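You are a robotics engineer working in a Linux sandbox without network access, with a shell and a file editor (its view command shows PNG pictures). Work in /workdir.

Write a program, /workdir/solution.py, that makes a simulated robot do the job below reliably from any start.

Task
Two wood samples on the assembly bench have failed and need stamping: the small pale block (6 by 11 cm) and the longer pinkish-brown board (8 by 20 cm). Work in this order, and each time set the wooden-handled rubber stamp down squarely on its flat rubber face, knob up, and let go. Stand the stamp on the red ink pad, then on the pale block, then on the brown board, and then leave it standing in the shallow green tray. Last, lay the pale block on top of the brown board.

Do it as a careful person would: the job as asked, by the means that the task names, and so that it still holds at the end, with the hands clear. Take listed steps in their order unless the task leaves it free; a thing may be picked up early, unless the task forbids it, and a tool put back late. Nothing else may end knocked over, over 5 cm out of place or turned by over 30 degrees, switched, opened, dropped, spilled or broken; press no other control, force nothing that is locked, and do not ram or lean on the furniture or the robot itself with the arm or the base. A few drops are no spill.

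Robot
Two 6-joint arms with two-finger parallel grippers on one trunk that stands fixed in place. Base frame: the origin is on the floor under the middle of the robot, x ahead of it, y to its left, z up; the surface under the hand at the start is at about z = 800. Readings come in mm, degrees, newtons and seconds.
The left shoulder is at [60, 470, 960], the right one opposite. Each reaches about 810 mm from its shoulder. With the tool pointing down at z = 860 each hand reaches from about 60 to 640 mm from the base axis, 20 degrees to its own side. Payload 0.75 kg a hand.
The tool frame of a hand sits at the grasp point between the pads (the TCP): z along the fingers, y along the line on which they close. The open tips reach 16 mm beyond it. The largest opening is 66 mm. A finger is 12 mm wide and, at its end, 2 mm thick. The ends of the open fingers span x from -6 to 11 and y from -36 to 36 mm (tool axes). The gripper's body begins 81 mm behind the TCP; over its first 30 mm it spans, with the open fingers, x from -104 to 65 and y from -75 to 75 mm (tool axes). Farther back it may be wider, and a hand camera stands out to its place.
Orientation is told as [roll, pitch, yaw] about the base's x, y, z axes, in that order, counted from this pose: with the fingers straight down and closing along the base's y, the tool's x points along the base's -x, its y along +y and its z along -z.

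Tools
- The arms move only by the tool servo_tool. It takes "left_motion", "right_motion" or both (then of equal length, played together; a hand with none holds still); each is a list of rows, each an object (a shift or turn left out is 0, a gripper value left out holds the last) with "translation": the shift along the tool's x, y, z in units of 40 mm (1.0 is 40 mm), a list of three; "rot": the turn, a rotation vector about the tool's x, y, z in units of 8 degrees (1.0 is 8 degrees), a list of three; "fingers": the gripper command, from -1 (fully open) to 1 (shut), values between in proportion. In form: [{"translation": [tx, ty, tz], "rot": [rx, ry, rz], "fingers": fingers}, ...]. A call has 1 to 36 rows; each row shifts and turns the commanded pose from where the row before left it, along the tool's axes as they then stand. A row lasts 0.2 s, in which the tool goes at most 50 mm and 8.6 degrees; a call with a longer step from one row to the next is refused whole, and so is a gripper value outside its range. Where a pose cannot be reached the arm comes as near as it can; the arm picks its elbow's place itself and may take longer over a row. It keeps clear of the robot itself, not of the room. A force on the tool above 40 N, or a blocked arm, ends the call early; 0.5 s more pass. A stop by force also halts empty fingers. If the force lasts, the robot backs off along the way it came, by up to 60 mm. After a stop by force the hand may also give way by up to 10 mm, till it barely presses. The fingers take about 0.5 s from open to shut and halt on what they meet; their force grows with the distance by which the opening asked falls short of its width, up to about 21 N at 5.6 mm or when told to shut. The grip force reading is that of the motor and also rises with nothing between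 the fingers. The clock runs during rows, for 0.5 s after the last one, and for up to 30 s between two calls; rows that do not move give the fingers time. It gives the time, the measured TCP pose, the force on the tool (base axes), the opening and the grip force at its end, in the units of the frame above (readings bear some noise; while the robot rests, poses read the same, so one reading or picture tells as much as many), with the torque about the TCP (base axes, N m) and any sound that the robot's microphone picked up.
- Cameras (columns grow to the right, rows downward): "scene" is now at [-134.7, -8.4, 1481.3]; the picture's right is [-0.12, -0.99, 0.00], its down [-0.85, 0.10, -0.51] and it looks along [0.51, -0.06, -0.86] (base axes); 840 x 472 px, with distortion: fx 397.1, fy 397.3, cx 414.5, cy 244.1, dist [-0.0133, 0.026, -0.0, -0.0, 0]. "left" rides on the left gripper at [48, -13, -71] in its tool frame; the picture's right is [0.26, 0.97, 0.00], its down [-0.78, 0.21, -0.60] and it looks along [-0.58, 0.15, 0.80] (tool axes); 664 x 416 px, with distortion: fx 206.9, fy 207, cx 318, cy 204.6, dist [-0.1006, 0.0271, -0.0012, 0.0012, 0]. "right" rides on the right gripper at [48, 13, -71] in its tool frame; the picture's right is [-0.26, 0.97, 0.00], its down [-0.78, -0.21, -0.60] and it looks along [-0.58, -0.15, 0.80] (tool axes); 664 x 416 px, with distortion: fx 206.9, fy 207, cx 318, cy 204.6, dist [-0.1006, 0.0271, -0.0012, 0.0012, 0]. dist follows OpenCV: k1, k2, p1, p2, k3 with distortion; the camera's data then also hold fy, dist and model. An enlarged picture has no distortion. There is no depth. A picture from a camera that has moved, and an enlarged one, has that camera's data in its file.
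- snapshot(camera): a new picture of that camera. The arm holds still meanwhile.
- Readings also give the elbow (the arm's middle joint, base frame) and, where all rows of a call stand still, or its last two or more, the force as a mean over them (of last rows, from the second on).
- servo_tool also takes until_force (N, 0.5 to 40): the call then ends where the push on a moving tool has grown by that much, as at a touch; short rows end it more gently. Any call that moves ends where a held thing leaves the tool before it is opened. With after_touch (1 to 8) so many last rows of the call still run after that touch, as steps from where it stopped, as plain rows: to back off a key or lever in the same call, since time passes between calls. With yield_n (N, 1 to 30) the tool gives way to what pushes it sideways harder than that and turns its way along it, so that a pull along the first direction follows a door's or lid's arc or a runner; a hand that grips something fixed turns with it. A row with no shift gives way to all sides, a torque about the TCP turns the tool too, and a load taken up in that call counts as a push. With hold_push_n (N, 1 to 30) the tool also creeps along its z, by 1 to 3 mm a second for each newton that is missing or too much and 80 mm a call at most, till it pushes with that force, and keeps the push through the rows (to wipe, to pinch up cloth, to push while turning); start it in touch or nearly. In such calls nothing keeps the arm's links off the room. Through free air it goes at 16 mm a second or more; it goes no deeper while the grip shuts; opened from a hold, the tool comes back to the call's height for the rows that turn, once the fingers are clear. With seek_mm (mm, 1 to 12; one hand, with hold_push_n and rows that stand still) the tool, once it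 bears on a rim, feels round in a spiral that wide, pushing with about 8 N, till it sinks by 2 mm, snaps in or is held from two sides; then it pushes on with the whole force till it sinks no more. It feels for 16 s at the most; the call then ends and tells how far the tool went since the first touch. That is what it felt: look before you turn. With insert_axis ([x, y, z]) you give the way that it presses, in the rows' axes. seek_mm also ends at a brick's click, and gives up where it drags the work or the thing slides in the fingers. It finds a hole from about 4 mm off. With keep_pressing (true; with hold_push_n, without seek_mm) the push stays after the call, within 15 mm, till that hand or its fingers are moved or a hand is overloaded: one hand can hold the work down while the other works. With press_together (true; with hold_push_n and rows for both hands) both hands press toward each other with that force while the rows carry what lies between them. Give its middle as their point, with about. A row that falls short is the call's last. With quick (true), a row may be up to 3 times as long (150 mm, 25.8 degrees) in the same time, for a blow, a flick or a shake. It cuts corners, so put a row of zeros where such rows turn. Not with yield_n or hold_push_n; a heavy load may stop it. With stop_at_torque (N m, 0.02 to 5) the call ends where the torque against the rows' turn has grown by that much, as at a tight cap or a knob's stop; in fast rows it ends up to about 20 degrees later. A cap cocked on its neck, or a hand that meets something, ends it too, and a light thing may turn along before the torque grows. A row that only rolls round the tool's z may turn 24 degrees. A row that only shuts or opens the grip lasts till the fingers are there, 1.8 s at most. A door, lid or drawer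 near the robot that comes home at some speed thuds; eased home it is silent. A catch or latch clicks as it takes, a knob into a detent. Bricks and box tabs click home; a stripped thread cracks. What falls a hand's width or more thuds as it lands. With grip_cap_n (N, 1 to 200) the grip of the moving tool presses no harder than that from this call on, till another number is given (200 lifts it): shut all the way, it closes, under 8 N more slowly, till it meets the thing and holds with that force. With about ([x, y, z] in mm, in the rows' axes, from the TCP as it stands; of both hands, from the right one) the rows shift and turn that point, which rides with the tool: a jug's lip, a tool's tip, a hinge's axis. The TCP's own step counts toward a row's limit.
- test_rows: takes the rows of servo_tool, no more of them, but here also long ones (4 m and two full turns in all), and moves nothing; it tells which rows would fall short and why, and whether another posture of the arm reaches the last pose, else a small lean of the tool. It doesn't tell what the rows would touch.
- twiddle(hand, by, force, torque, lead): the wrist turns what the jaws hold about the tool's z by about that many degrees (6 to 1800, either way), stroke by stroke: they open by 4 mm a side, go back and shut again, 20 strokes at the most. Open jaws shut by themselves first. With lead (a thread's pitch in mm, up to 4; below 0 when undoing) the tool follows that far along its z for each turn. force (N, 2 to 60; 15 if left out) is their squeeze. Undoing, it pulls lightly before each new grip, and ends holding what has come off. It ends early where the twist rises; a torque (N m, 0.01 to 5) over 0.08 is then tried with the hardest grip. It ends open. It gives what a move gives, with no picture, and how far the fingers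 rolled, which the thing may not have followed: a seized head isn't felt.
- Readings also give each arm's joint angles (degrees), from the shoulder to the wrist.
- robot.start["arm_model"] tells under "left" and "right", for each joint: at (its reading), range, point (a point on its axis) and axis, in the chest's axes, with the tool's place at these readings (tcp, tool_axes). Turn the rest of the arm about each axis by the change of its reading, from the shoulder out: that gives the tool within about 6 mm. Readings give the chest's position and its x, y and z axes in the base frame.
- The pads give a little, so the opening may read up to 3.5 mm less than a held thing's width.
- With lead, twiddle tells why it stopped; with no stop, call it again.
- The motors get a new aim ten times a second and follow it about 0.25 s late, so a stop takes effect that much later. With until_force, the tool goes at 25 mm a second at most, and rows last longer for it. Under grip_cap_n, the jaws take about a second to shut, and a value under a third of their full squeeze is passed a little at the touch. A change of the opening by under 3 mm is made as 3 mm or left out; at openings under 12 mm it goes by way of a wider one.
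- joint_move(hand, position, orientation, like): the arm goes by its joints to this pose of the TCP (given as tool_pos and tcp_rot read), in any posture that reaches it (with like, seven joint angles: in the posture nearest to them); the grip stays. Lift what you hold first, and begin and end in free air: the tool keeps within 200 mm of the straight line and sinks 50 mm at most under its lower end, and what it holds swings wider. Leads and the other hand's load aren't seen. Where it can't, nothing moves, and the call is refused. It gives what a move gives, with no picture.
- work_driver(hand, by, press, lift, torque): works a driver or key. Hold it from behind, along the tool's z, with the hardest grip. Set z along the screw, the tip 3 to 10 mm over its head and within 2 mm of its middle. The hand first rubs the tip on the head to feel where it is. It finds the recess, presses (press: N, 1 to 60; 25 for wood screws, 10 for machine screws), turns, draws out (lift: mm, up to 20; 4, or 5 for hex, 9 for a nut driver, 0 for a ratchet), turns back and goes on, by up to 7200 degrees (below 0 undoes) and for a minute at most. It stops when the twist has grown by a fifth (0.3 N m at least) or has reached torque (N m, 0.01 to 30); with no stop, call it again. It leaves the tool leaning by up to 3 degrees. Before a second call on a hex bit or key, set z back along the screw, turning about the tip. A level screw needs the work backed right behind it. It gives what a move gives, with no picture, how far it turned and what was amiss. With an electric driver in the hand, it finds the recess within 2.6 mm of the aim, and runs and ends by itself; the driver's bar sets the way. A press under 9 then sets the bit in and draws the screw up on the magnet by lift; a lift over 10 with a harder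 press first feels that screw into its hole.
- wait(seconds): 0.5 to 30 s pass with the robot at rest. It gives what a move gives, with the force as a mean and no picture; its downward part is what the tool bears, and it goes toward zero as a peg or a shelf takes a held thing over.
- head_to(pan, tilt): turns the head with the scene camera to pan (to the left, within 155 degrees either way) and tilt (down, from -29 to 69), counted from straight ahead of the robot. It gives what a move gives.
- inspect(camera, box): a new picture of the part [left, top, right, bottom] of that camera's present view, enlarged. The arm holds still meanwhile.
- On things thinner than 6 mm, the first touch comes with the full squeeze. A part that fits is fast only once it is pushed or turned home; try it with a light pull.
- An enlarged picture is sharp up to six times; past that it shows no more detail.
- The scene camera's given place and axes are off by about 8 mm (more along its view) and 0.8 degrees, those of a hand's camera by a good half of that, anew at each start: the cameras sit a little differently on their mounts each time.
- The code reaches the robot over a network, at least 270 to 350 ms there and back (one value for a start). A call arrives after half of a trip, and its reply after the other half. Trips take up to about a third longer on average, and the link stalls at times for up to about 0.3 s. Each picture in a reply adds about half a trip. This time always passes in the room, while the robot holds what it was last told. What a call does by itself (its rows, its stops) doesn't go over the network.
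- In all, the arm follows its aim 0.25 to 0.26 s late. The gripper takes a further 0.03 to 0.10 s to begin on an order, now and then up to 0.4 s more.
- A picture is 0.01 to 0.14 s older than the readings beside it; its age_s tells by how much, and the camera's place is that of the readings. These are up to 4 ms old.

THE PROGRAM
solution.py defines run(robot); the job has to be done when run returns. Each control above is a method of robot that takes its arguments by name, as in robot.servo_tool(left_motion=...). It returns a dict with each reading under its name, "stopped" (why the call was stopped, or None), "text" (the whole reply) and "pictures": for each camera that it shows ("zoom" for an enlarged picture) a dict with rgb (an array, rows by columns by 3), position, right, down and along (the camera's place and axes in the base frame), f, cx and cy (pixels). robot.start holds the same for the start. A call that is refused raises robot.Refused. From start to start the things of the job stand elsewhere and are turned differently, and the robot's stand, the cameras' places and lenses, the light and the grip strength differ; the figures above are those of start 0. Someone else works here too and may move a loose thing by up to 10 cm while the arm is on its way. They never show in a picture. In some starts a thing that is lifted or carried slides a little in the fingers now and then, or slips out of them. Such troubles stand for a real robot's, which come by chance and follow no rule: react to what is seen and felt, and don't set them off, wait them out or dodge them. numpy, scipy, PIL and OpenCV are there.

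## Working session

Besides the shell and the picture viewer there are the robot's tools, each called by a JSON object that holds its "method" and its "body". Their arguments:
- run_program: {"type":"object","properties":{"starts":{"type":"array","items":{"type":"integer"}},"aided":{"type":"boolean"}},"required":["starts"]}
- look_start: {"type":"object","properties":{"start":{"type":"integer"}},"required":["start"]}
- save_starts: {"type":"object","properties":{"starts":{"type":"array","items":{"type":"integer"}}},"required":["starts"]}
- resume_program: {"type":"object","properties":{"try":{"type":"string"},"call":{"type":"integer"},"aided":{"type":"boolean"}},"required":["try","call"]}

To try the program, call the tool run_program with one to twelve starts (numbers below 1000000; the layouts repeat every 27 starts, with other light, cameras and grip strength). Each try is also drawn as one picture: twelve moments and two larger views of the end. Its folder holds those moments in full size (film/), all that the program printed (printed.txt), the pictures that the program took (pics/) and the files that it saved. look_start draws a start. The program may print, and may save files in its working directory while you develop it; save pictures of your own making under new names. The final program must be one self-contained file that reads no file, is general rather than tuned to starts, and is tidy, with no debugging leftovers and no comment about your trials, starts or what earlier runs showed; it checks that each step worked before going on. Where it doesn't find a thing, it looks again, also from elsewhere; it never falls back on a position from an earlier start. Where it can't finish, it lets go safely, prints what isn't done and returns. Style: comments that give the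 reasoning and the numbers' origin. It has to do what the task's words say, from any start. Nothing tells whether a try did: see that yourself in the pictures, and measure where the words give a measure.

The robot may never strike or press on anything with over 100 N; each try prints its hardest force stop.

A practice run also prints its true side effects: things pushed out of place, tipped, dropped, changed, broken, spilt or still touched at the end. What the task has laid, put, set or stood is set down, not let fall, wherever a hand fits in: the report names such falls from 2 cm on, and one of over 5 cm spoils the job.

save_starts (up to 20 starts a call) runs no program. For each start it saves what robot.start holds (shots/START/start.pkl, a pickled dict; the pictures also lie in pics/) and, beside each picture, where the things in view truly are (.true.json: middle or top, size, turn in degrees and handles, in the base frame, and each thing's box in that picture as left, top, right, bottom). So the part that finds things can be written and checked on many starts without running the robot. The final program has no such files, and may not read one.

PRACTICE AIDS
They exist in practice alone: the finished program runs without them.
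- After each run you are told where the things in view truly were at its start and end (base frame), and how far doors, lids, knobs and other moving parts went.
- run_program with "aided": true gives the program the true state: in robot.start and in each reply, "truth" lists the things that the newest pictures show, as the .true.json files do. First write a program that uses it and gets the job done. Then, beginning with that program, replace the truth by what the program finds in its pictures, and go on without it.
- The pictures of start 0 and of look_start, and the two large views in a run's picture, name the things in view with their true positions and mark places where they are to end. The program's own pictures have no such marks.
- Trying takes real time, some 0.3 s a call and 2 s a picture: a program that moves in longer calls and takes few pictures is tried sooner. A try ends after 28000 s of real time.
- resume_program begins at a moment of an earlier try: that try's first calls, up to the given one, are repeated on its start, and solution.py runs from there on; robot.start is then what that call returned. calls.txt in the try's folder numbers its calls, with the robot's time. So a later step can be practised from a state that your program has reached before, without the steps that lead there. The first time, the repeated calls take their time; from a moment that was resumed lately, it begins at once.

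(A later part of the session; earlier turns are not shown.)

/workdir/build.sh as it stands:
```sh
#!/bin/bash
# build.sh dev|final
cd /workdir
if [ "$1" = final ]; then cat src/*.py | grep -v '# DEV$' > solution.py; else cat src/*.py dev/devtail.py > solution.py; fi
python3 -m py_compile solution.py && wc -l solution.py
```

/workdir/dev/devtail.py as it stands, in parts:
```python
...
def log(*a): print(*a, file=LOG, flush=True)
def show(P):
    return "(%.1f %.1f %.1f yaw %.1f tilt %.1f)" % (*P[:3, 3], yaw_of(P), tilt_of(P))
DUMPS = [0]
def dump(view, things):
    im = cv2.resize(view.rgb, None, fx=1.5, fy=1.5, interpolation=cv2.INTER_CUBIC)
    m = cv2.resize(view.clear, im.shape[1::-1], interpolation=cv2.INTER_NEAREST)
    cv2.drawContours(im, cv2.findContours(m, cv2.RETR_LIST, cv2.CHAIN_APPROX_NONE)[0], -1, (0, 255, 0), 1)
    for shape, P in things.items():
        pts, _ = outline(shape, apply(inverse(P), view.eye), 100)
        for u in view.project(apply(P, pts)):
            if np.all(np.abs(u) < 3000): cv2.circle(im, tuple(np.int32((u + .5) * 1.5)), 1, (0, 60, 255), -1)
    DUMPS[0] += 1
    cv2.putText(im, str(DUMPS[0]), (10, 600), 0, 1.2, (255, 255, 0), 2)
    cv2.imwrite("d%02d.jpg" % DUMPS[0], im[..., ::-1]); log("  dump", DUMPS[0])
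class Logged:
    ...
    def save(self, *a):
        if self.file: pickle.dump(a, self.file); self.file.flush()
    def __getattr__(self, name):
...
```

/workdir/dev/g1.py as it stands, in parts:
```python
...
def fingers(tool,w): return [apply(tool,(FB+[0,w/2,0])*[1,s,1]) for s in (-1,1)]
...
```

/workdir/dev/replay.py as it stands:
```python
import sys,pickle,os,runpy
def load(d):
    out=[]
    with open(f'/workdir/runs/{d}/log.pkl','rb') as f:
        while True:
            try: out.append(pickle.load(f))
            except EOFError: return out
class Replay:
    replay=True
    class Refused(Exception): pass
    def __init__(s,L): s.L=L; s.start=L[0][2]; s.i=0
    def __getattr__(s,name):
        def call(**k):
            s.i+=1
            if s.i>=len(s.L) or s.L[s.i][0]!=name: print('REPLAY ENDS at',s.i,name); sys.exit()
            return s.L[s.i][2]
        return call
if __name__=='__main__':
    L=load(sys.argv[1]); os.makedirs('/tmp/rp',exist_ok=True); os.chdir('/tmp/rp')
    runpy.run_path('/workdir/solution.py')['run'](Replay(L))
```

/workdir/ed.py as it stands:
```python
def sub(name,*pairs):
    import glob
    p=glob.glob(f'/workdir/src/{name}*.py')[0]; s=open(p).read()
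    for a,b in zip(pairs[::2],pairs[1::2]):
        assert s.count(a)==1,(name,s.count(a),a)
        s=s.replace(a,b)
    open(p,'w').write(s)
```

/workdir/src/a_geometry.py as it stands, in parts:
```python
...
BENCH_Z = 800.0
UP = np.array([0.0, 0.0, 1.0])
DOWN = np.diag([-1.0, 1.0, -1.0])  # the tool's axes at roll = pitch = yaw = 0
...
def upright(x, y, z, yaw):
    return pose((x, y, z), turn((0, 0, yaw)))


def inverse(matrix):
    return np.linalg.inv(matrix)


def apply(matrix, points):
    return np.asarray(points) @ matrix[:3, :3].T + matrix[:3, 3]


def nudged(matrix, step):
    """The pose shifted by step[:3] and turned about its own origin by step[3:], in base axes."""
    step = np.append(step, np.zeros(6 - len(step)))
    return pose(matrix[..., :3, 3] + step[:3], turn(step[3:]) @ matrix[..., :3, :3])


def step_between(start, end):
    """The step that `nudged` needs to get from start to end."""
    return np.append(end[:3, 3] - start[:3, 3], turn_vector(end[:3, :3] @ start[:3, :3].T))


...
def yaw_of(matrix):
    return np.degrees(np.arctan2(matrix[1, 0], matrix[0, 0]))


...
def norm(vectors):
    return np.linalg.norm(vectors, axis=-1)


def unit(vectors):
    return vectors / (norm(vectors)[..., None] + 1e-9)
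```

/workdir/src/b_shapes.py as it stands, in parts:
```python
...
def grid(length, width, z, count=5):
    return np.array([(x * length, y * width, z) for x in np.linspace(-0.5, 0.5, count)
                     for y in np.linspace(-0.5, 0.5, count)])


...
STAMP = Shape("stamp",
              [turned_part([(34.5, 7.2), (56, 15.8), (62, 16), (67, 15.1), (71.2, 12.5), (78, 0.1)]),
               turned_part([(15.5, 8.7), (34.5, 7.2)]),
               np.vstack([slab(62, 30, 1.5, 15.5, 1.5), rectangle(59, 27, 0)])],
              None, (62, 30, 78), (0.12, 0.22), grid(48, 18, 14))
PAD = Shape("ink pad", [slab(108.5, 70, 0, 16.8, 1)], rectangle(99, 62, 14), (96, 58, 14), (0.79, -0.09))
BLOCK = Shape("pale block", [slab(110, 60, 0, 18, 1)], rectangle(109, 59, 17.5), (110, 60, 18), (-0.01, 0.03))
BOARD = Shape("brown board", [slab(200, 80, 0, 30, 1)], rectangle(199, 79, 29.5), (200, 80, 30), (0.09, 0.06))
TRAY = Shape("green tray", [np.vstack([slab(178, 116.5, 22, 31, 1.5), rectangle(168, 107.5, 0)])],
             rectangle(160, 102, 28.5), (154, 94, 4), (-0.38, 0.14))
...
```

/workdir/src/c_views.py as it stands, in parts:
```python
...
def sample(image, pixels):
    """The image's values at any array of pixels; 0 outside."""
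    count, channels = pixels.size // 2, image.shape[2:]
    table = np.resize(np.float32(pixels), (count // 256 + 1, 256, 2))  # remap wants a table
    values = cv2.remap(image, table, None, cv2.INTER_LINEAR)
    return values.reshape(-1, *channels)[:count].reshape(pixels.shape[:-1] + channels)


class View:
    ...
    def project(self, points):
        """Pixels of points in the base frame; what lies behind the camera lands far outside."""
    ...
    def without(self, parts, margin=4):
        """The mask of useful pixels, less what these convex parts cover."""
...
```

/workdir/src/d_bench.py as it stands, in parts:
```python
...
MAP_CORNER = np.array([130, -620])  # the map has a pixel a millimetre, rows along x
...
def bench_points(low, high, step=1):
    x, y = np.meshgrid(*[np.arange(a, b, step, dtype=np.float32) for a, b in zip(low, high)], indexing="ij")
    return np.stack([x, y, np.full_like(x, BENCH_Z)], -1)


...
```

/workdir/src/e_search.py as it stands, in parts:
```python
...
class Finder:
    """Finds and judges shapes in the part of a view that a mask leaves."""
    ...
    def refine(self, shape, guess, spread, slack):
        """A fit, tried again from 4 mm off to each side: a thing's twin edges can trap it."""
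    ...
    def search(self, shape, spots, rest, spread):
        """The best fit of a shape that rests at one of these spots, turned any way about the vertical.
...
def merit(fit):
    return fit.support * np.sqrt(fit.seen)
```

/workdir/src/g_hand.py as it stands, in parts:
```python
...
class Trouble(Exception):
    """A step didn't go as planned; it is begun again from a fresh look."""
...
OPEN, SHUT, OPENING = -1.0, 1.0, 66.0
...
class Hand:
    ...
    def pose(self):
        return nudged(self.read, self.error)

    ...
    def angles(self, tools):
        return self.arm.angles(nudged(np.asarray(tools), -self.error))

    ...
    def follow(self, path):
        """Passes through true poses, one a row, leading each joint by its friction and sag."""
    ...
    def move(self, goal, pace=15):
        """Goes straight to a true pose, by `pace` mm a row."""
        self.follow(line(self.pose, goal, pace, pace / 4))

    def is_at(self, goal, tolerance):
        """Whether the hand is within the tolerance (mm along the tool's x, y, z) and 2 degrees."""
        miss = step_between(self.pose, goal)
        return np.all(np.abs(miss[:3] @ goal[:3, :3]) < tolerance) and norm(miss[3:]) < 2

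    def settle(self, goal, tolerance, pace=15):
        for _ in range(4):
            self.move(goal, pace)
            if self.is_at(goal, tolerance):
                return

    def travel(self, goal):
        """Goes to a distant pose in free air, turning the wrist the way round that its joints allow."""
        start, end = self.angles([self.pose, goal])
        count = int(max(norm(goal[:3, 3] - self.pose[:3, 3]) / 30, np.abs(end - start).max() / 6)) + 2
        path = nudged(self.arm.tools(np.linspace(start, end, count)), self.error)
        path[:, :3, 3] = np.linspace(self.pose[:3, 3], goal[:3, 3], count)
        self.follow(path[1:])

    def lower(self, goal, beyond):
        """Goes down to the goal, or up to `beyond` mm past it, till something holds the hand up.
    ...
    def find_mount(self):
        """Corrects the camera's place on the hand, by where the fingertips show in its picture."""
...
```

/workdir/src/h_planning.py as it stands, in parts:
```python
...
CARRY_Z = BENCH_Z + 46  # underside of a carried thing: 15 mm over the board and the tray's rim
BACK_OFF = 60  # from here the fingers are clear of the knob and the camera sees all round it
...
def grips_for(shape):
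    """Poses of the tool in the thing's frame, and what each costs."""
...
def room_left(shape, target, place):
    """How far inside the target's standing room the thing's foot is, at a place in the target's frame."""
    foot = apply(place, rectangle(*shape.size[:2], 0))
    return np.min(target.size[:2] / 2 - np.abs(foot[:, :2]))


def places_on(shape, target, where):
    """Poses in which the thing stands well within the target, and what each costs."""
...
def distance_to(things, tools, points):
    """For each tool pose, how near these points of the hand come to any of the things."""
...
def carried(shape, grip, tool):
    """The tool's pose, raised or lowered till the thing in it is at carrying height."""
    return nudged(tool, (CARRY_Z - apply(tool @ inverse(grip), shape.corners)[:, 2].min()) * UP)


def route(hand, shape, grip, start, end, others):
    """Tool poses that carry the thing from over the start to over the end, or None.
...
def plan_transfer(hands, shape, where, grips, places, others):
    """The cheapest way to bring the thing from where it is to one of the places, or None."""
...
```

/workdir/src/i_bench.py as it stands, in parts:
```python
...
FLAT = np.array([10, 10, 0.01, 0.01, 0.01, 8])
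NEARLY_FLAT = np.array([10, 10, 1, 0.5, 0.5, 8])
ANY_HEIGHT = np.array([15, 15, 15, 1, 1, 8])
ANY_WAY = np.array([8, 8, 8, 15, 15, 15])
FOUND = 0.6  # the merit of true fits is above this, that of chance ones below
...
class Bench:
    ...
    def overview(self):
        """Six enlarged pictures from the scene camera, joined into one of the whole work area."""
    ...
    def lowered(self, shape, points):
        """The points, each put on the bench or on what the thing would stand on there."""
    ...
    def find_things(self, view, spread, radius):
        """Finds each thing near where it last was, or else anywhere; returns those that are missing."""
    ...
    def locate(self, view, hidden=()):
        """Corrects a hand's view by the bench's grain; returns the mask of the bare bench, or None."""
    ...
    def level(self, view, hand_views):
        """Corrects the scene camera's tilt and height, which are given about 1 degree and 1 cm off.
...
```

View /tmp/m.png

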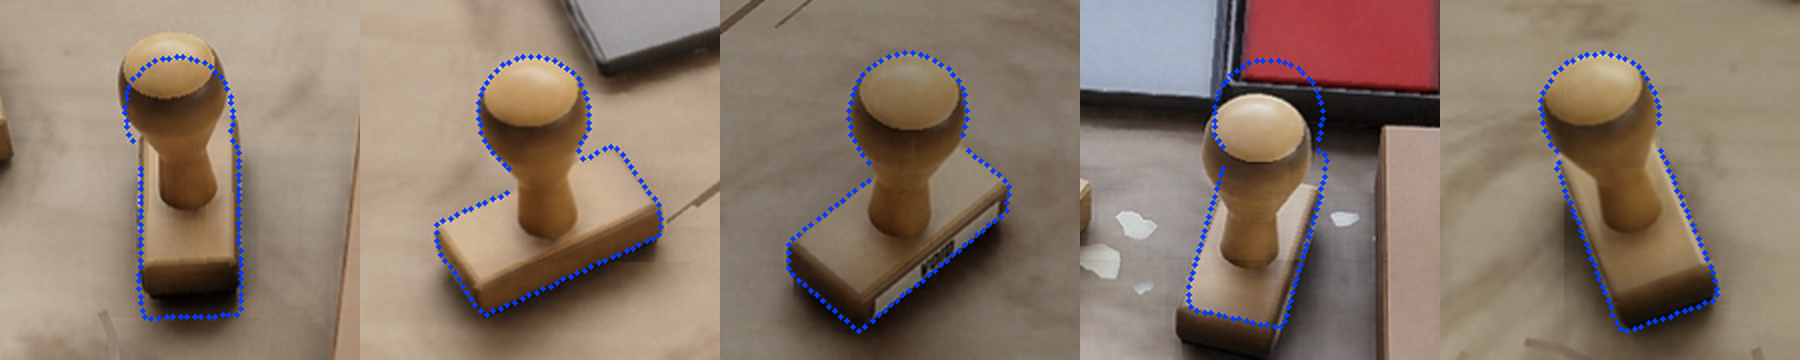

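```bash
cd /workdir && ls -l --time-style=+%T runs/010_start6/d*.jpg | awk '{printf "%s ", $6}'; echo; sed -n '10,60p' runs/010_start6/calls.txt | awk '{printf "%s:%s ", $2, substr($4,1,4)}'; echo; ls runs/010_start6/pics | tr '\n' ' ' | cut -c1-600; ls -la runs/005_start1/log.pkl; ls -l --time-style=+%T runs/005_start*/log.pkl; grep "look" runs/010_start6/log.txt
```

```text
06:07:01 06:07:14 06:07:41 06:07:52 06:08:28 06:08:28 06:08:48 06:09:10 06:09:43 06:09:54 06:10:29 06:10:29 06:10:51 06:11:07 06:11:18 06:11:47 06:11:58 06:12:37 06:12:37 06:13:23 06:13:35 06:14:01 06:14:13 06:14:53 06:14:53 06:15:35 06:15:49 06:16:43 
11.7:insp 12.2:insp 12.7:insp 46.5:serv 47.8:serv 48.2:snap 51.3:serv 52.4:serv 52.7:snap 54.8:serv 56.6:serv 59.9:serv 61.6:serv 62.0:snap 65.0:serv 65.3:snap 67.2:serv 68.3:serv 69.4:serv 70.4:serv 71.4:serv 72.8:serv 75.0:serv 75.4:snap 77.5:serv 79.3:serv 80.5:serv 80.9:snap 83.7:serv 84.9:serv 85.9:serv 86.3:snap 88.9:serv 90.5:serv 93.7:serv 96.0:serv 96.3:snap 99.0:serv 99.3:snap 101.5:serv 102.6:serv 103.7:serv 104.7:serv 105.8:serv 107.4:serv 109.4:serv 109.7:snap 112.1:serv 114.4:serv 115.6:serv 115.9:snap 
000_left.json 000_left.png 000_right.json 000_right.png 000_scene.json 000_scene.png 006_left.json 006_left.png 007_right.json 007_right.png 008_zoom.json 008_zoom.png 009_zoom.json 009_zoom.png 010_zoom.json 010_zoom.png 011_zoom.json 011_zoom.png 012_zoom.json 012_zoom.png 014_zoom.json 014_zoom.png 018_left.json 018_left.png 022_left.json 022_left.png 028_left.json 028_left.png 031_left.json 031_left.png 040_left.json 040_left.png 046_left.json 046_left.png 051_left.json 051_left.png 057_left.json 057_left.png 060_left.json 060_left.png 069_left.json 069_left.png 074_left.json 074_left.png 
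-rw-r--r-- 1 agent agent 20418925 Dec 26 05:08 runs/005_start1/log.pkl
-rw-r--r-- 1 agent agent 20418925 05:08:33 runs/005_start1/log.pkl
-rw-r--r-- 1 agent agent 20434038 05:08:37 runs/005_start12/log.pkl
-rw-r--r-- 1 agent agent 20421754 05:08:33 runs/005_start19/log.pkl
-rw-r--r-- 1 agent agent 20422940 05:08:40 runs/005_start22/log.pkl
-rw-r--r-- 1 agent agent 20429635 05:10:14 runs/005_start8/log.pkl
  look left True error [ 3.9 -2.6  0.8  1.  -1.8 -4.6] q [ 17.5  -5.1 103.6  -0.1  82.   17.5]
  look right True error [-3.5  2.2  1.   1.5  0.2 -0. ] q [56.  36.1 50.1  0.1 94.5 55.7]
  look left True error [-0.9 -5.7  0.1  0.2 -3.9 -4.1] q [ 35.9   9.4 110.7  28.2  46.7 -65. ]
  look left True error [-1.3 -6.2 -0.4 -0.1 -3.8 -4.3] q [ 37.6  19.8 107.2  32.1  43.  -69.8]
  look left True error [-0.1 -9.1  2.1  1.7 -3.  -4.3] q [ 26.5  34.   71.7   6.4  53.  -11.4]
  look left True error [-0.2 -9.4  2.1  1.8 -3.  -4.3] q [ 26.   35.1  75.6   8.6  47.4 -12.8]
  look left True error [ 0.5 -8.6  2.4  1.8 -3.1 -4.2] q [ 25.1  27.5  81.    9.2  49.6 -13.7]
  look left True error [ 0.2 -9.4  2.9  1.8 -2.6 -4.5] q [28.5 25.4 81.7 -1.6 49.5 10.7]
  look left True error [ -0.1 -10.3   2.8   1.9  -2.6  -4.6] q [28.4 34.5 78.4 -1.8 43.5 11. ]
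  look left True error [ 0.7 -9.4  2.7  0.8 -1.  -5.4] q [ 46.9  -6.4 130.7 -27.1  46.4  79.7]
  look left True error [ -0.2 -10.2   2.1   0.7  -0.6  -5.5] q [ 50.   -1.7 131.9 -33.3  45.3  89.9]
  look left True error [ 0.1 -9.5  2.7  0.9 -0.8 -5.3] q [ 55.2 -10.  130.7 -31.2  54.4  90.2]
  look left True error [ 2.  -7.3  2.3  0.7 -1.7 -5.1] q [ 42.   -9.9 127.1 -11.1  53.   49.2]
  look left True error [ 1.2 -8.2  1.7  0.5 -1.6 -5.4] q [ 41.   -1.2 130.3 -12.4  41.1  51.6]
  look left True error [ 1.2 -7.8  1.8  0.5 -1.6 -5.4] q [ 40.4  -1.2 130.  -12.3  41.3  50.4]
  look left True error [-3.  -9.2  1.4 -0.3 -3.2 -4.5] q [ 53.   25.3  85.8   7.7  54.8 -20.7]
  look left True error [-2.8 -9.   0.9 -0.4 -3.1 -4.5] q [ 52.1  27.5  83.3   9.   58.1 -22.8]
  look left True error [-2.5 -8.4  1.4 -0.4 -3.1 -4.4] q [ 51.7  22.4  81.7   8.1  64.8 -22.1]
  look right True error [-3.9  3.3  2.7  1.3  0.  -0.2] q [ 63.6  28.6  74.7 -10.3  54.4  22.6]
  look right True error [-3.2  2.9  2.4  1.3  0.  -0.3] q [ 62.7  36.9  70.9 -10.2  49.9  22.6]
  look right True error [-3.   1.2  2.6  1.4 -0.9 -0.8] q [ 38.   20.1  96.1  22.2  49.6 -58.6]
  look right True error [-3.1  1.6  1.9  1.2 -0.9 -0.9] q [ 38.2  23.6  97.   23.   46.8 -61.1]
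  look right True error [-3.3  0.9  2.6  1.4 -0.9 -0.8] q [ 35.6  16.9  98.5  22.5  52.2 -61.7]
  look left True error [ 2.  -4.7 -0.9  0.  -2.8 -4.9] q [ 26.9   4.5 123.1  13.7  54.2 -86.4]
  look left True error [ 1.  -5.4 -0.6 -0.  -3.  -5. ] q [ 29.7   8.8 125.5  16.   46.5 -85.4]
  look left True error [-2.5 -9.5  1.4 -0.2 -1.6 -5. ] q [57.7 34.7 76.3 -6.  66.1 64.7]
```

```bash
cd /workdir && python3 - <<'E'
from ed import sub
sub('b_','(0.12, 0.22), grid(48, 18, 14))','((0.03, 0.05), (0.6, 0.9)), np.outer(np.linspace(14, 40, 9), UP))','(0.79, -0.09)','((0.25, -0.6), (2.5, 0.5))',
 '(110, 60, 18), (-0.01, 0.03))','(110, 60, 18),\n              ((-0.12, -0.1), (0.15, 0.28)))','(200, 80, 30), (0.09, 0.06))','(200, 80, 30),\n              ((0.0, -0.06), (0.35, 0.28)))','(-0.38, 0.14)','((-1.5, -0.2), (-0.15, 0.8))',
 "# its log of red over green and of green over blue, less the bench's","# least and most of log(red / green), log(green / blue), less the bench's",
 "(96, 58, 14), ((0.25","(96, 58, 14),\n            ((0.25")
sub('e_','''        leeway = np.array([0.08, 0.1]) + 0.5 * np.abs(shape.tint)
        return (np.all(np.abs(sample(self.tints, pixels) - shape.tint) < leeway, axis=-1)
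                | (sample(self.mask, pixels) == 0))''','''        tints = sample(self.tints, pixels)
        return np.all((shape.tint[0] < tints) & (tints < shape.tint[1]), -1) | (sample(self.mask, pixels) == 0)''')
sub('g_','''        self.mount = self.given_mount  # the camera in the tool's frame
''','''        self.mount = self.given_mount  # the camera in the tool's frame
        self.mount_found = False
''','''        if best.support > 0.6:
            self.mount = inverse(best.pose) @ self.given_mount
        return best.support > 0.6
''','''        if best.support > 0.7:
            self.mount, self.mount_found = inverse(best.pose) @ self.given_mount, True
''')
sub('i_','''        """Finds each thing near where it last was, or else anywhere; returns those that are missing."""''','''        """Finds each thing near where it last was, or else anywhere, and maps the bench between them."""''',
'for shape in (TRAY, PAD, BOARD, BLOCK, STAMP):','for shape in SHAPES:',
'''    def room_on(self''','''    def free_places(self, shape):
        """Upright poses for the thing on bare bench or where it is now, the nearest first."""
        where = self.things[shape]
        spots = np.vstack([where[:3, 3] * (1, 1, 0) + BENCH_Z * UP,
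                           bench_points((280, -260), (540, 340), 50).reshape(-1, 3)])
        foot = grid(*(shape.size[:2] + 30), 0, 9)
        for spot, yaw in itertools.product(sorted(spots, key=lambda spot: norm(spot - where[:3, 3])), range(0, 180, 30)):
            place = upright(*spot, yaw)
            points = apply(place, foot)
            bare = sample(np.uint8(self.map.bare), (points[:, :2] - MAP_CORNER)[:, ::-1]) > 0
            own = distance_to({shape: where}, pose(points), np.zeros((1, 3))) < 25
            if (bare | own).mean() > 0.95 and distance_to(self.others(shape), place[None], foot)[0] > 5:
                yield place

    def room_on(self''')
sub('b_','''

def bodies(things)''','''SHAPES = (TRAY, PAD, BOARD, BLOCK, STAMP)  # each can stand only on those before it


def bodies(things)''')
E
cat > src/j_job.py <<'E'


# ---------------------------------------------------------------------------
# The job
# ---------------------------------------------------------------------------

STEPS = [(STAMP, PAD), (STAMP, BLOCK), (STAMP, BOARD), (STAMP, TRAY), (BLOCK, BOARD)]
TRAVEL_Z = BENCH_Z + 160  # the open fingers pass 35 mm over the stamp where it stands on the board
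AWKWARD = 10  # the cost of a plan that is near more than one limit


class Job:
    def __init__(self, robot):
        self.robot = robot
        self.hands = [Hand(robot, side) for side in ("left", "right")]
        self.bench = Bench(robot)
        self.busy = set(self.hands)  # the hands that are over the bench
        self.origin = None  # where the held thing was taken from
        self.set_down = None  # the target on which a thing was last let go

    # --- Getting about ---

    def overhead(self, hand, tool):
        """A pose at travelling height over the given one, drawn toward the shoulder if it is far out."""
        tool = nudged(tool, max(0, TRAVEL_Z - tool[2, 3]) * UP)
        stretch = hand.arm.stretch(nudged(tool, -hand.error))
        excess = norm(stretch[:2]) - np.sqrt(570 ** 2 - stretch[2] ** 2)
        return nudged(tool, -max(0, excess) * unit(stretch[:2]))

    def rise(self, hand):
        if hand.pose[2, 3] < TRAVEL_Z - 15:
            hand.move(self.overhead(hand, hand.pose), 25)

    def park(self, hands):
        """Takes these hands to where they neither hide the bench nor are in the other's way."""
        for hand in [hand for hand in hands if hand in self.busy]:
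            self.rise(hand)
            hand.travel(pose(hand.arm.shoulder + (160, 0, 120), DOWN))
            self.busy.remove(hand)

    def go_to(self, hand, tool):
        """Brings an empty hand to this pose, over the top of everything unless it is close by."""
        self.park([other for other in self.hands if other is not hand])
        self.busy.add(hand)
        step = step_between(hand.pose, tool)
        if norm(step[:3]) > 35 or norm(step[3:]) > 35:
            self.rise(hand)
            hand.travel(self.overhead(hand, tool))
        if not hand.is_at(tool, 8):
            hand.move(tool, 20)

    # --- Looking ---

    def prepare(self):
        self.robot.head_to(pan=3, tilt=51)  # has the whole work area in the overview
        self.park(self.hands)
        for hand in self.hands:
            hand.find_mount()
        view, pictures = self.bench.overview(), self.robot.start["pictures"]
        self.bench.find_things(view, ANY_HEIGHT, 0)
        self.bench.level(view, [hand.view(pictures[hand.side]) for hand in self.hands])
        self.bench.find_things(view, FLAT, 45)
        for hand in self.hands:
            self.look(hand, pictures[hand.side])

    def survey(self):
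        self.park(self.hands)
        self.bench.find_things(self.bench.overview(), FLAT, 30)

    def hunt(self, shapes):
        """Looks through the hands' cameras for any of these things that the overview didn't show."""
        for (ahead, inward), hand in itertools.product(((280, 290), (420, 290), (260, 440), (300, 80)), self.hands):
            missing = [shape for shape in SHAPES if shape in shapes and shape not in self.bench.things]
            if not missing:
                return
            spot = hand.arm.shoulder * (1, 1 - inward / abs(hand.arm.shoulder[1]), 1) + (ahead, 0, 30)
            self.go_to(hand, pose(spot, DOWN))
            view = self.look(hand)
            for shape in missing:
                fit = self.bench.search(Finder(view, view.clear), shape, NEARLY_FLAT)
                log("  hunt", shape, show(fit.pose), f"{fit.support:.2f} {fit.seen:.2f}")  # DEV
                if merit(fit) > FOUND:
                    self.bench.things[shape] = fit.pose
        for shape in set(shapes) - set(self.bench.things):
            raise Trouble(f"the {shape} is nowhere to be seen")

    def look(self, hand, picture=None):
        """A picture from the hand's camera, by which the hand's true pose is corrected as well."""
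        view = hand.view(picture)
        tool = view.pose @ inverse(hand.mount)
        read = nudged(tool, -hand.error)
        if hand.held:
            self.bench.things[hand.held] = tool @ inverse(hand.grip)
        ok = self.bench.locate(view) is not None
        hand.error = step_between(read, view.pose @ inverse(hand.mount))
        log("  look", hand.side, ok, "error", hand.error, "q", hand.arm.angles(read)[0])  # DEV
        return view

    def sight(self, view, shape):
        """Finds a resting thing in a hand's view, and tells whether it has been moved."""
        bench, guess = self.bench, self.bench.things[shape]
        higher = {other: place for other, place in bench.others(shape).items()
                  if apply(place, other.corners)[:, 2].max() > apply(guess, shape.corners)[:, 2].max() + 5}
        finder = Finder(view, view.without(bodies(higher)))
        if tilt_of(guess) < 5:
            guess = upright(*bench.lowered(shape, guess[None, :3, 3])[0], yaw_of(guess))
        fit = finder.refine(shape, guess, NEARLY_FLAT if tilt_of(guess) < 5 else ANY_WAY, 5)
        log("  sight", shape, step_between(guess, fit.pose), f"{fit.support:.2f} {fit.seen:.2f}", "tint", 100 * np.median(sample(finder.tints, view.project(apply(fit.pose, shape.swatch))), axis=0))  # DEV
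        if fit.support < 0.75:  # things are moved by 10 cm at most
            fit = max(fit, bench.search(finder, shape, NEARLY_FLAT, guess, 125), key=merit)
            log("  searched", shape, step_between(guess, fit.pose), f"{fit.support:.2f} {fit.seen:.2f}")  # DEV
        dump(view, {**bench.things, shape: fit.pose})  # DEV
        if fit.support < FOUND or fit.seen < 0.25:
            raise Unseen(f"the {shape} isn't to be seen where it was")
        # Half a turn makes no difference to look at, but would to a grip that is already chosen.
        bench.things[shape] = min(fit.pose, fit.pose @ upright(0, 0, 0, 180),
                                  key=lambda place: norm(step_between(guess, place)[3:]))
        step = step_between(guess, bench.things[shape])
        return norm(step[:3]) > 15 or norm(step[3:]) > 8

    def sight_held(self, view, hand):
        """Measures how the thing sits in the fingers, where it may have slid or swung."""
        shape, guess = hand.held, hand.pose @ inverse(hand.grip)
        finder, closing = Finder(view, view.clear), hand.pose[:3, 1]
        fit = finder.fit(shape, guess, ANY_WAY / 2, 4)
        if fit.support < 0.75:
            slid = [nudged(hand.pose, np.append(-drop * UP, angle * closing)) @ inverse(hand.grip)
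                    for drop in (0, 6, 12) for angle in range(-36, 37, 12)]
            fit = max([fit] + [finder.fit(shape, other, ANY_WAY / 2, 5) for other in slid], key=merit)
        log("  held", shape, step_between(guess, fit.pose), f"{fit.support:.2f} {fit.seen:.2f}", hand.width)  # DEV
        if fit.support < 0.5:
            dump(view, {**self.bench.things, shape: fit.pose})  # DEV
            raise Trouble(f"the {shape} isn't to be seen in the fingers")
        self.bench.things[shape], hand.grip = fit.pose, inverse(fit.pose) @ hand.pose

    # --- Taking, carrying and setting down ---

    def fetch(self, plan, shape):
        """Takes hold of the thing. False, with the hand still clear of it, if it has been moved."""
        hand, things = plan.hand, self.bench.things
        self.go_to(hand, things[shape] @ plan.grip @ pose((0, 0, -BACK_OFF)))
        if not hand.mount_found:
            hand.find_mount()
        if self.sight(self.look(hand), shape):
            return False
        # An off-centre grip would tip the stamp, and the block leaves the fingers 3 mm on each side.
        # So the hand lines up round the knob, or with its tips 6 mm over the block.
        tolerance, above = np.array([2.5, 1.0, 2.5]), 0 if shape is STAMP else 21
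        for _ in range(4):
            hand.settle(nudged(things[shape] @ plan.grip, above * UP), tolerance, 12)
            if self.sight(self.look(hand), shape):
                self.back_off(hand)
                return False
            log("  grasp miss", step_between(hand.pose, nudged(things[shape] @ plan.grip, above * UP))[:3] @ hand.pose[:3, :3])  # DEV
            if hand.is_at(nudged(things[shape] @ plan.grip, above * UP), 1.3 * tolerance):
                break
        if above and hand.lower(things[shape] @ plan.grip, 0) > 4:
            raise Trouble(f"a finger came down on the {shape}")
        hand.set_fingers(SHUT)
        log("  width", hand.width)  # DEV
        hand.held, hand.grip, self.origin = shape, inverse(things[shape]) @ hand.pose, things[shape]
        self.set_down = None
        self.check_hold(hand)
        hand.settle(carried(shape, hand.grip, hand.pose), 4, 10)
        self.check_hold(hand)
        return True

    def check_hold(self, hand):
        if not hand.is_holding():
            raise Trouble(f"the {hand.held} isn't in the fingers")

    def carry(self, hand, tool):
        """Carries the held thing till the tool is over this pose; False if there is no way."""
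        path = route(hand, hand.held, hand.grip, hand.pose, tool, self.bench.others(hand.held))
        if path is not None:
            hand.follow(path)
            self.check_hold(hand)
        return path is not None

    def inspect_target(self, hand, place, target):
        """Carries the thing to where the target shows past it; returns whether that has been moved."""
        over = place @ hand.grip
        left, back = over[:3, 1], unit(np.cross(UP, over[:3, 1]))
        # The stamp hides little of a target under it, but the block hides all of the board.
        shifts = sorted((50 * back + 80 * left, 50 * back - 80 * left), key=lambda shift: shift @ (over - hand.pose)[:3, 3])
        shifts += [80 * left, -80 * left]
        for shift in ([np.zeros(3), 70 * back] if hand.held is STAMP else []) + shifts:
            if self.carry(hand, nudged(over, shift)):
                view = self.look(hand)
                self.sight_held(view, hand)
                with suppress(Unseen):
                    return self.sight(view, target)
        raise Trouble(f"the {target} can't be seen with the {hand.held} in hand")

    def deliver(self, hand, place, target):
        """Carries the held thing to a place on the target, or on the bench if that is None, and lets go."""
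        shape, bench = hand.held, self.bench
        for _ in range(4):
            if target:
                offset = inverse(bench.things[target]) @ place
                if self.inspect_target(hand, place, target):
                    plan = plan_transfer([hand], shape, bench.things[shape], (hand.grip[None], np.zeros(1)),
                                         places_on(shape, target, bench.things[target]), bench.others(shape))
                    if plan is None:
                        raise Trouble(f"the {target} has been moved out of this grip's reach")
                    place = plan.place
                    continue
                place = levelled(bench.things[target] @ offset)
            if norm((place @ hand.grip - hand.pose)[:2, 3]) > 15 and not self.carry(hand, place @ hand.grip):
                raise Trouble(f"there is no way to carry the {shape} to its place")
            # A last look from 9 mm up catches a slide in the fingers or a late move of the target.
            hand.settle(nudged(place @ hand.grip, 9 * UP), 2.5, 8)
            view = self.look(hand)
            self.sight_held(view, hand)
            if target and shape is STAMP:
                try:
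                    moved = self.sight(view, target)
                except Unseen:
                    moved = True
                place = levelled(bench.things[target] @ offset)
                if moved:
                    hand.move(carried(shape, hand.grip, hand.pose), 10)
                    continue
            log("  place miss", step_between(hand.pose, place @ hand.grip))  # DEV
            if not -4.5 < hand.lower(place @ hand.grip, 7) < 6:
                raise Trouble(f"the {shape} didn't touch down at the expected height")
            self.check_hold(hand)
            bench.things[shape] = levelled(hand.pose @ inverse(hand.grip))
            self.let_go(hand)
            self.set_down = target
            return
        raise Trouble(f"the {target} keeps moving")

    def let_go(self, hand):
        hand.set_fingers(OPEN)
        hand.held = None
        self.back_off(hand)

    def back_off(self, hand):
        hand.move(hand.pose @ pose((0, 0, -BACK_OFF)), 12)

    # --- Steps ---

    def plan(self, shape, target):
        """A plan and where it leads: to the target, or to None, the bench, for a better grip."""
        bench = self.bench
        where, grips, others = bench.things[shape], grips_for(shape), bench.others(shape)
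        places = places_on(shape, target, bench.things[target])
        direct = plan_transfer(self.hands, shape, where, grips, places, others)
        limit = direct.cost - 4 if direct else np.inf
        # An inked stamp would mark the bench, so it goes there only if nothing else helps.
        if not direct or (direct.cost > AWKWARD and shape is BLOCK):
            relays = []
            for place in itertools.islice(bench.free_places(shape), 150):
                either_way = np.array([place, place @ upright(0, 0, 0, 180)]), np.zeros(2)
                first = plan_transfer(self.hands, shape, where, grips, either_way, others)
                second = first and first.cost < limit and plan_transfer(self.hands, shape, place, grips, places, others)
                if second and second.cost < limit:
                    relays.append(first)
                    limit = max(first.cost, second.cost) - 1
                    if limit < AWKWARD / 2:
                        break
            if relays:
                return relays[-1], None
        if not direct:
            raise Trouble(f"no hand can bring the {shape} to the {target}")
        return direct, target

    def transfer(self, shape, target):
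        self.hunt((shape, target))
        for _ in range(6):
            plan, goal = self.plan(shape, target)
            log("plan", shape, goal, plan.hand.side, f"{plan.cost:.1f}", show(self.bench.things[shape] @ plan.grip), show(plan.place @ plan.grip))  # DEV
            if self.fetch(plan, shape):
                self.deliver(plan.hand, plan.place, goal)
                view = self.look(plan.hand)
                self.sight(view, shape)
                if goal:
                    self.sight(view, target)
                    log("  room", self.bench.room_on(shape, target))  # DEV
                    if not self.bench.stands_on(shape, target):
                        raise Trouble(f"the {shape} doesn't stand squarely on the {target}")
                    return
        raise Trouble(f"the {shape} keeps moving")

    def empty_hands(self):
        """Puts a held thing back where it was taken from, or else down where it is, and opens the fingers."""
        for hand in self.hands:
            if hand.is_holding():
                hand.move(carried(hand.held, hand.grip, hand.pose), 10)
                goal = self.origin @ hand.grip
                if not self.carry(hand, goal):
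                    goal = nudged(carried(hand.held, hand.grip, hand.pose), (BENCH_Z - CARRY_Z) * UP)
                hand.lower(goal, 10)
            if hand.held or hand.width < OPENING - 3:
                self.let_go(hand)
            elif hand.pose[2, 3] < BENCH_Z + 110:
                self.back_off(hand)

    def do(self, shape, target):
        """Does one step, beginning again from a fresh look as often as something goes wrong."""
        self.set_down = None
        for attempt in range(8):
            try:
                if attempt:
                    self.empty_hands()
                    self.survey()
                    if self.set_down is target and self.bench.stands_on(shape, target):
                        return True
                self.transfer(shape, target)
                return True
            except Trouble as trouble:
                log("TROUBLE", trouble)  # DEV
                print(f"{shape} to {target}: {trouble}")
        return False

    def work(self):
        """Does the steps in their order; returns those that are left undone."""
        self.prepare()
        for done, step in enumerate(STEPS):
            if not self.do(*step):
                return STEPS[done:]
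        # What the last two steps did has to hold at the end, with the hands out of the way.
        for attempt in range(3):
            self.survey()
            undone = [step for step in STEPS[-2:] if not self.bench.stands_on(*step)]
            if not undone or attempt == 2 or not all(self.do(*step) for step in undone):
                return undone


def run(robot):
    robot = Logged(robot)  # DEV
    job = Job(robot)
    undone = job.work()
    log("undone", [tuple(map(str, step)) for step in undone])  # DEV
    for shape, target in undone:
        print(f"Not done: {shape} on {target}")
    job.empty_hands()
    job.park(job.hands)
E
python3 - <<'E'
from ed import sub
sub('a_','from functools import cached_property','from contextlib import suppress\nfrom functools import cached_property',
'''def tilt_of(matrix):''','''def levelled(matrix):
    return upright(*matrix[:3, 3], yaw_of(matrix))


def tilt_of(matrix):''')
sub('g_','''

# Measured: a joint''','''

class Unseen(Trouble):
    """A thing doesn't show in a picture."""


# Measured: a joint''','''    def set_fingers(self, value):''','''    def is_holding(self):
        # The knob is 32 mm wide, or less where it has slid, and the block 60; the pads give by 3.5.
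        low, high = (15, 34) if self.held is STAMP else (55, 62)
        return self.held is not None and low < self.width < high

    def set_fingers(self, value):''')
sub('i_','''    def locate(self, view, hidden=()):''','''    def locate(self, view):''','bodies(self.things) + list(hidden)','bodies(self.things)',
'''        return room_left(shape, target, place)
''','''        return room_left(shape, target, place)

    def stands_on(self, shape, target):
        return shape in self.things and target in self.things and self.room_on(shape, target) > -2
''')
E
python3 - <<'E'
p='/workdir/dev/devtail.py'; s=open(p).read()
s=s.replace('''        if self.file: pickle.dump(a, self.file); self.file.flush()''','''        name, k, r = a
        r = dict(r, pictures={c: dict(p, rgb=None) for c, p in r.get("pictures", {}).items()}, real=time.time())
        if self.file: pickle.dump((name, k, r), self.file); self.file.flush()''')
s=s.replace('cv2.imwrite("d%02d.jpg" % DUMPS[0], im[..., ::-1])','cv2.imwrite("d%02d.jpg" % DUMPS[0], im[..., ::-1], [cv2.IMWRITE_JPEG_QUALITY, 80])')
open(p,'w').write(s)
p='/workdir/dev/replay.py'; s=open(p).read()
s=s.replace('''            except EOFError: return out
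''','''            except EOFError: break
    import glob; from PIL import Image; import numpy as np
    files=sorted(glob.glob(f'/workdir/runs/{d}/pics/*.png')); rd=lambda f:np.array(Image.open(f).convert('RGB'))
    for c,p in out[0][2]['pictures'].items(): p['rgb']=rd(f'/workdir/runs/{d}/pics/000_{c}.png')
    files=[f for f in files if not os.path.basename(f).startswith('000')]
    for n,k,r in out[1:]:
        for c,p in r['pictures'].items():
            f=files.pop(0); assert f.endswith(c+'.png'),(f,c); p['rgb']=rd(f)
    return out
''')
open(p,'w').write(s)
E
python3 dev/e2.py | grep -v scale| cut -c1-50; ./build.sh dev
```

```text
start 1
   ink pad 0.9s 0.89 [12.76 19.25  2.06] [-0.11 -0
   green tray 0.9s 0.90 [13.9  17.26  4.98] [-0.3 
   brown board 6.2s 0.95 [12.21 16.19  5.05] [ 0.6
   pale block 5.4s 0.99 [14.85 17.64 -0.74] [-0.79
   stamp 1.3s 0.97 [ 36.38  22.45 -21.81] [-0.3   
start 8
   ink pad 0.9s 0.92 [11.01 11.19 -1.25] [ 0.63 -0
   green tray 0.9s 0.82 [6.67 7.29 0.47] [-1.4   1
   brown board 5.6s 0.92 [3.92 6.   5.32] [0.31 0.
   pale block 5.1s 0.88 [1.25 9.27 5.11] [ 0.29  0
   stamp 1.1s 0.90 [ 25.3   14.84 -20.18] [0.93 0.
start 12
   ink pad 0.9s 0.94 [-2.11 -2.07 -8.28] [ 0.08  0
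   green tray 1.0s 0.91 [ 0.91 -5.96 -8.73] [-0.33
   brown board 5.6s 0.97 [-7.11 -3.44  1.81] [0.1 
   pale block 5.0s 0.96 [-6.23 -3.92 -1.5 ] [ 0.77
   stamp 1.0s 0.92 [  2.3   -4.37 -10.92] [0.2  0.
start 19
   ink pad 0.9s 0.84 [  3.65  -4.05 -27.49] [ 0.04
   green tray 1.1s 0.90 [ -4.61  -3.65 -20.04] [0.
   brown board 6.2s 0.95 [ -7.4   -2.46 -14.56] [-
   pale block 5.4s 0.98 [ -3.28  -2.74 -18.8 ] [0.
   stamp 1.3s 0.88 [ 12.52  -4.33 -36.5 ] [-0.52  
start 22
   ink pad 0.9s 0.79 [ 0.22 10.7  -6.74] [ 0.35 -0
   green tray 1.0s 0.77 [-4.31  8.53  1.8 ] [-0.35
   brown board 6.3s 0.98 [-0.75  6.29 -4.87] [-0.3
   pale block 5.5s 0.96 [-5.92  6.62 -1.4 ] [-0.51
   stamp 1.2s 0.89 [  8.09  13.64 -18.73] [-0.23  
1416 solution.py
```

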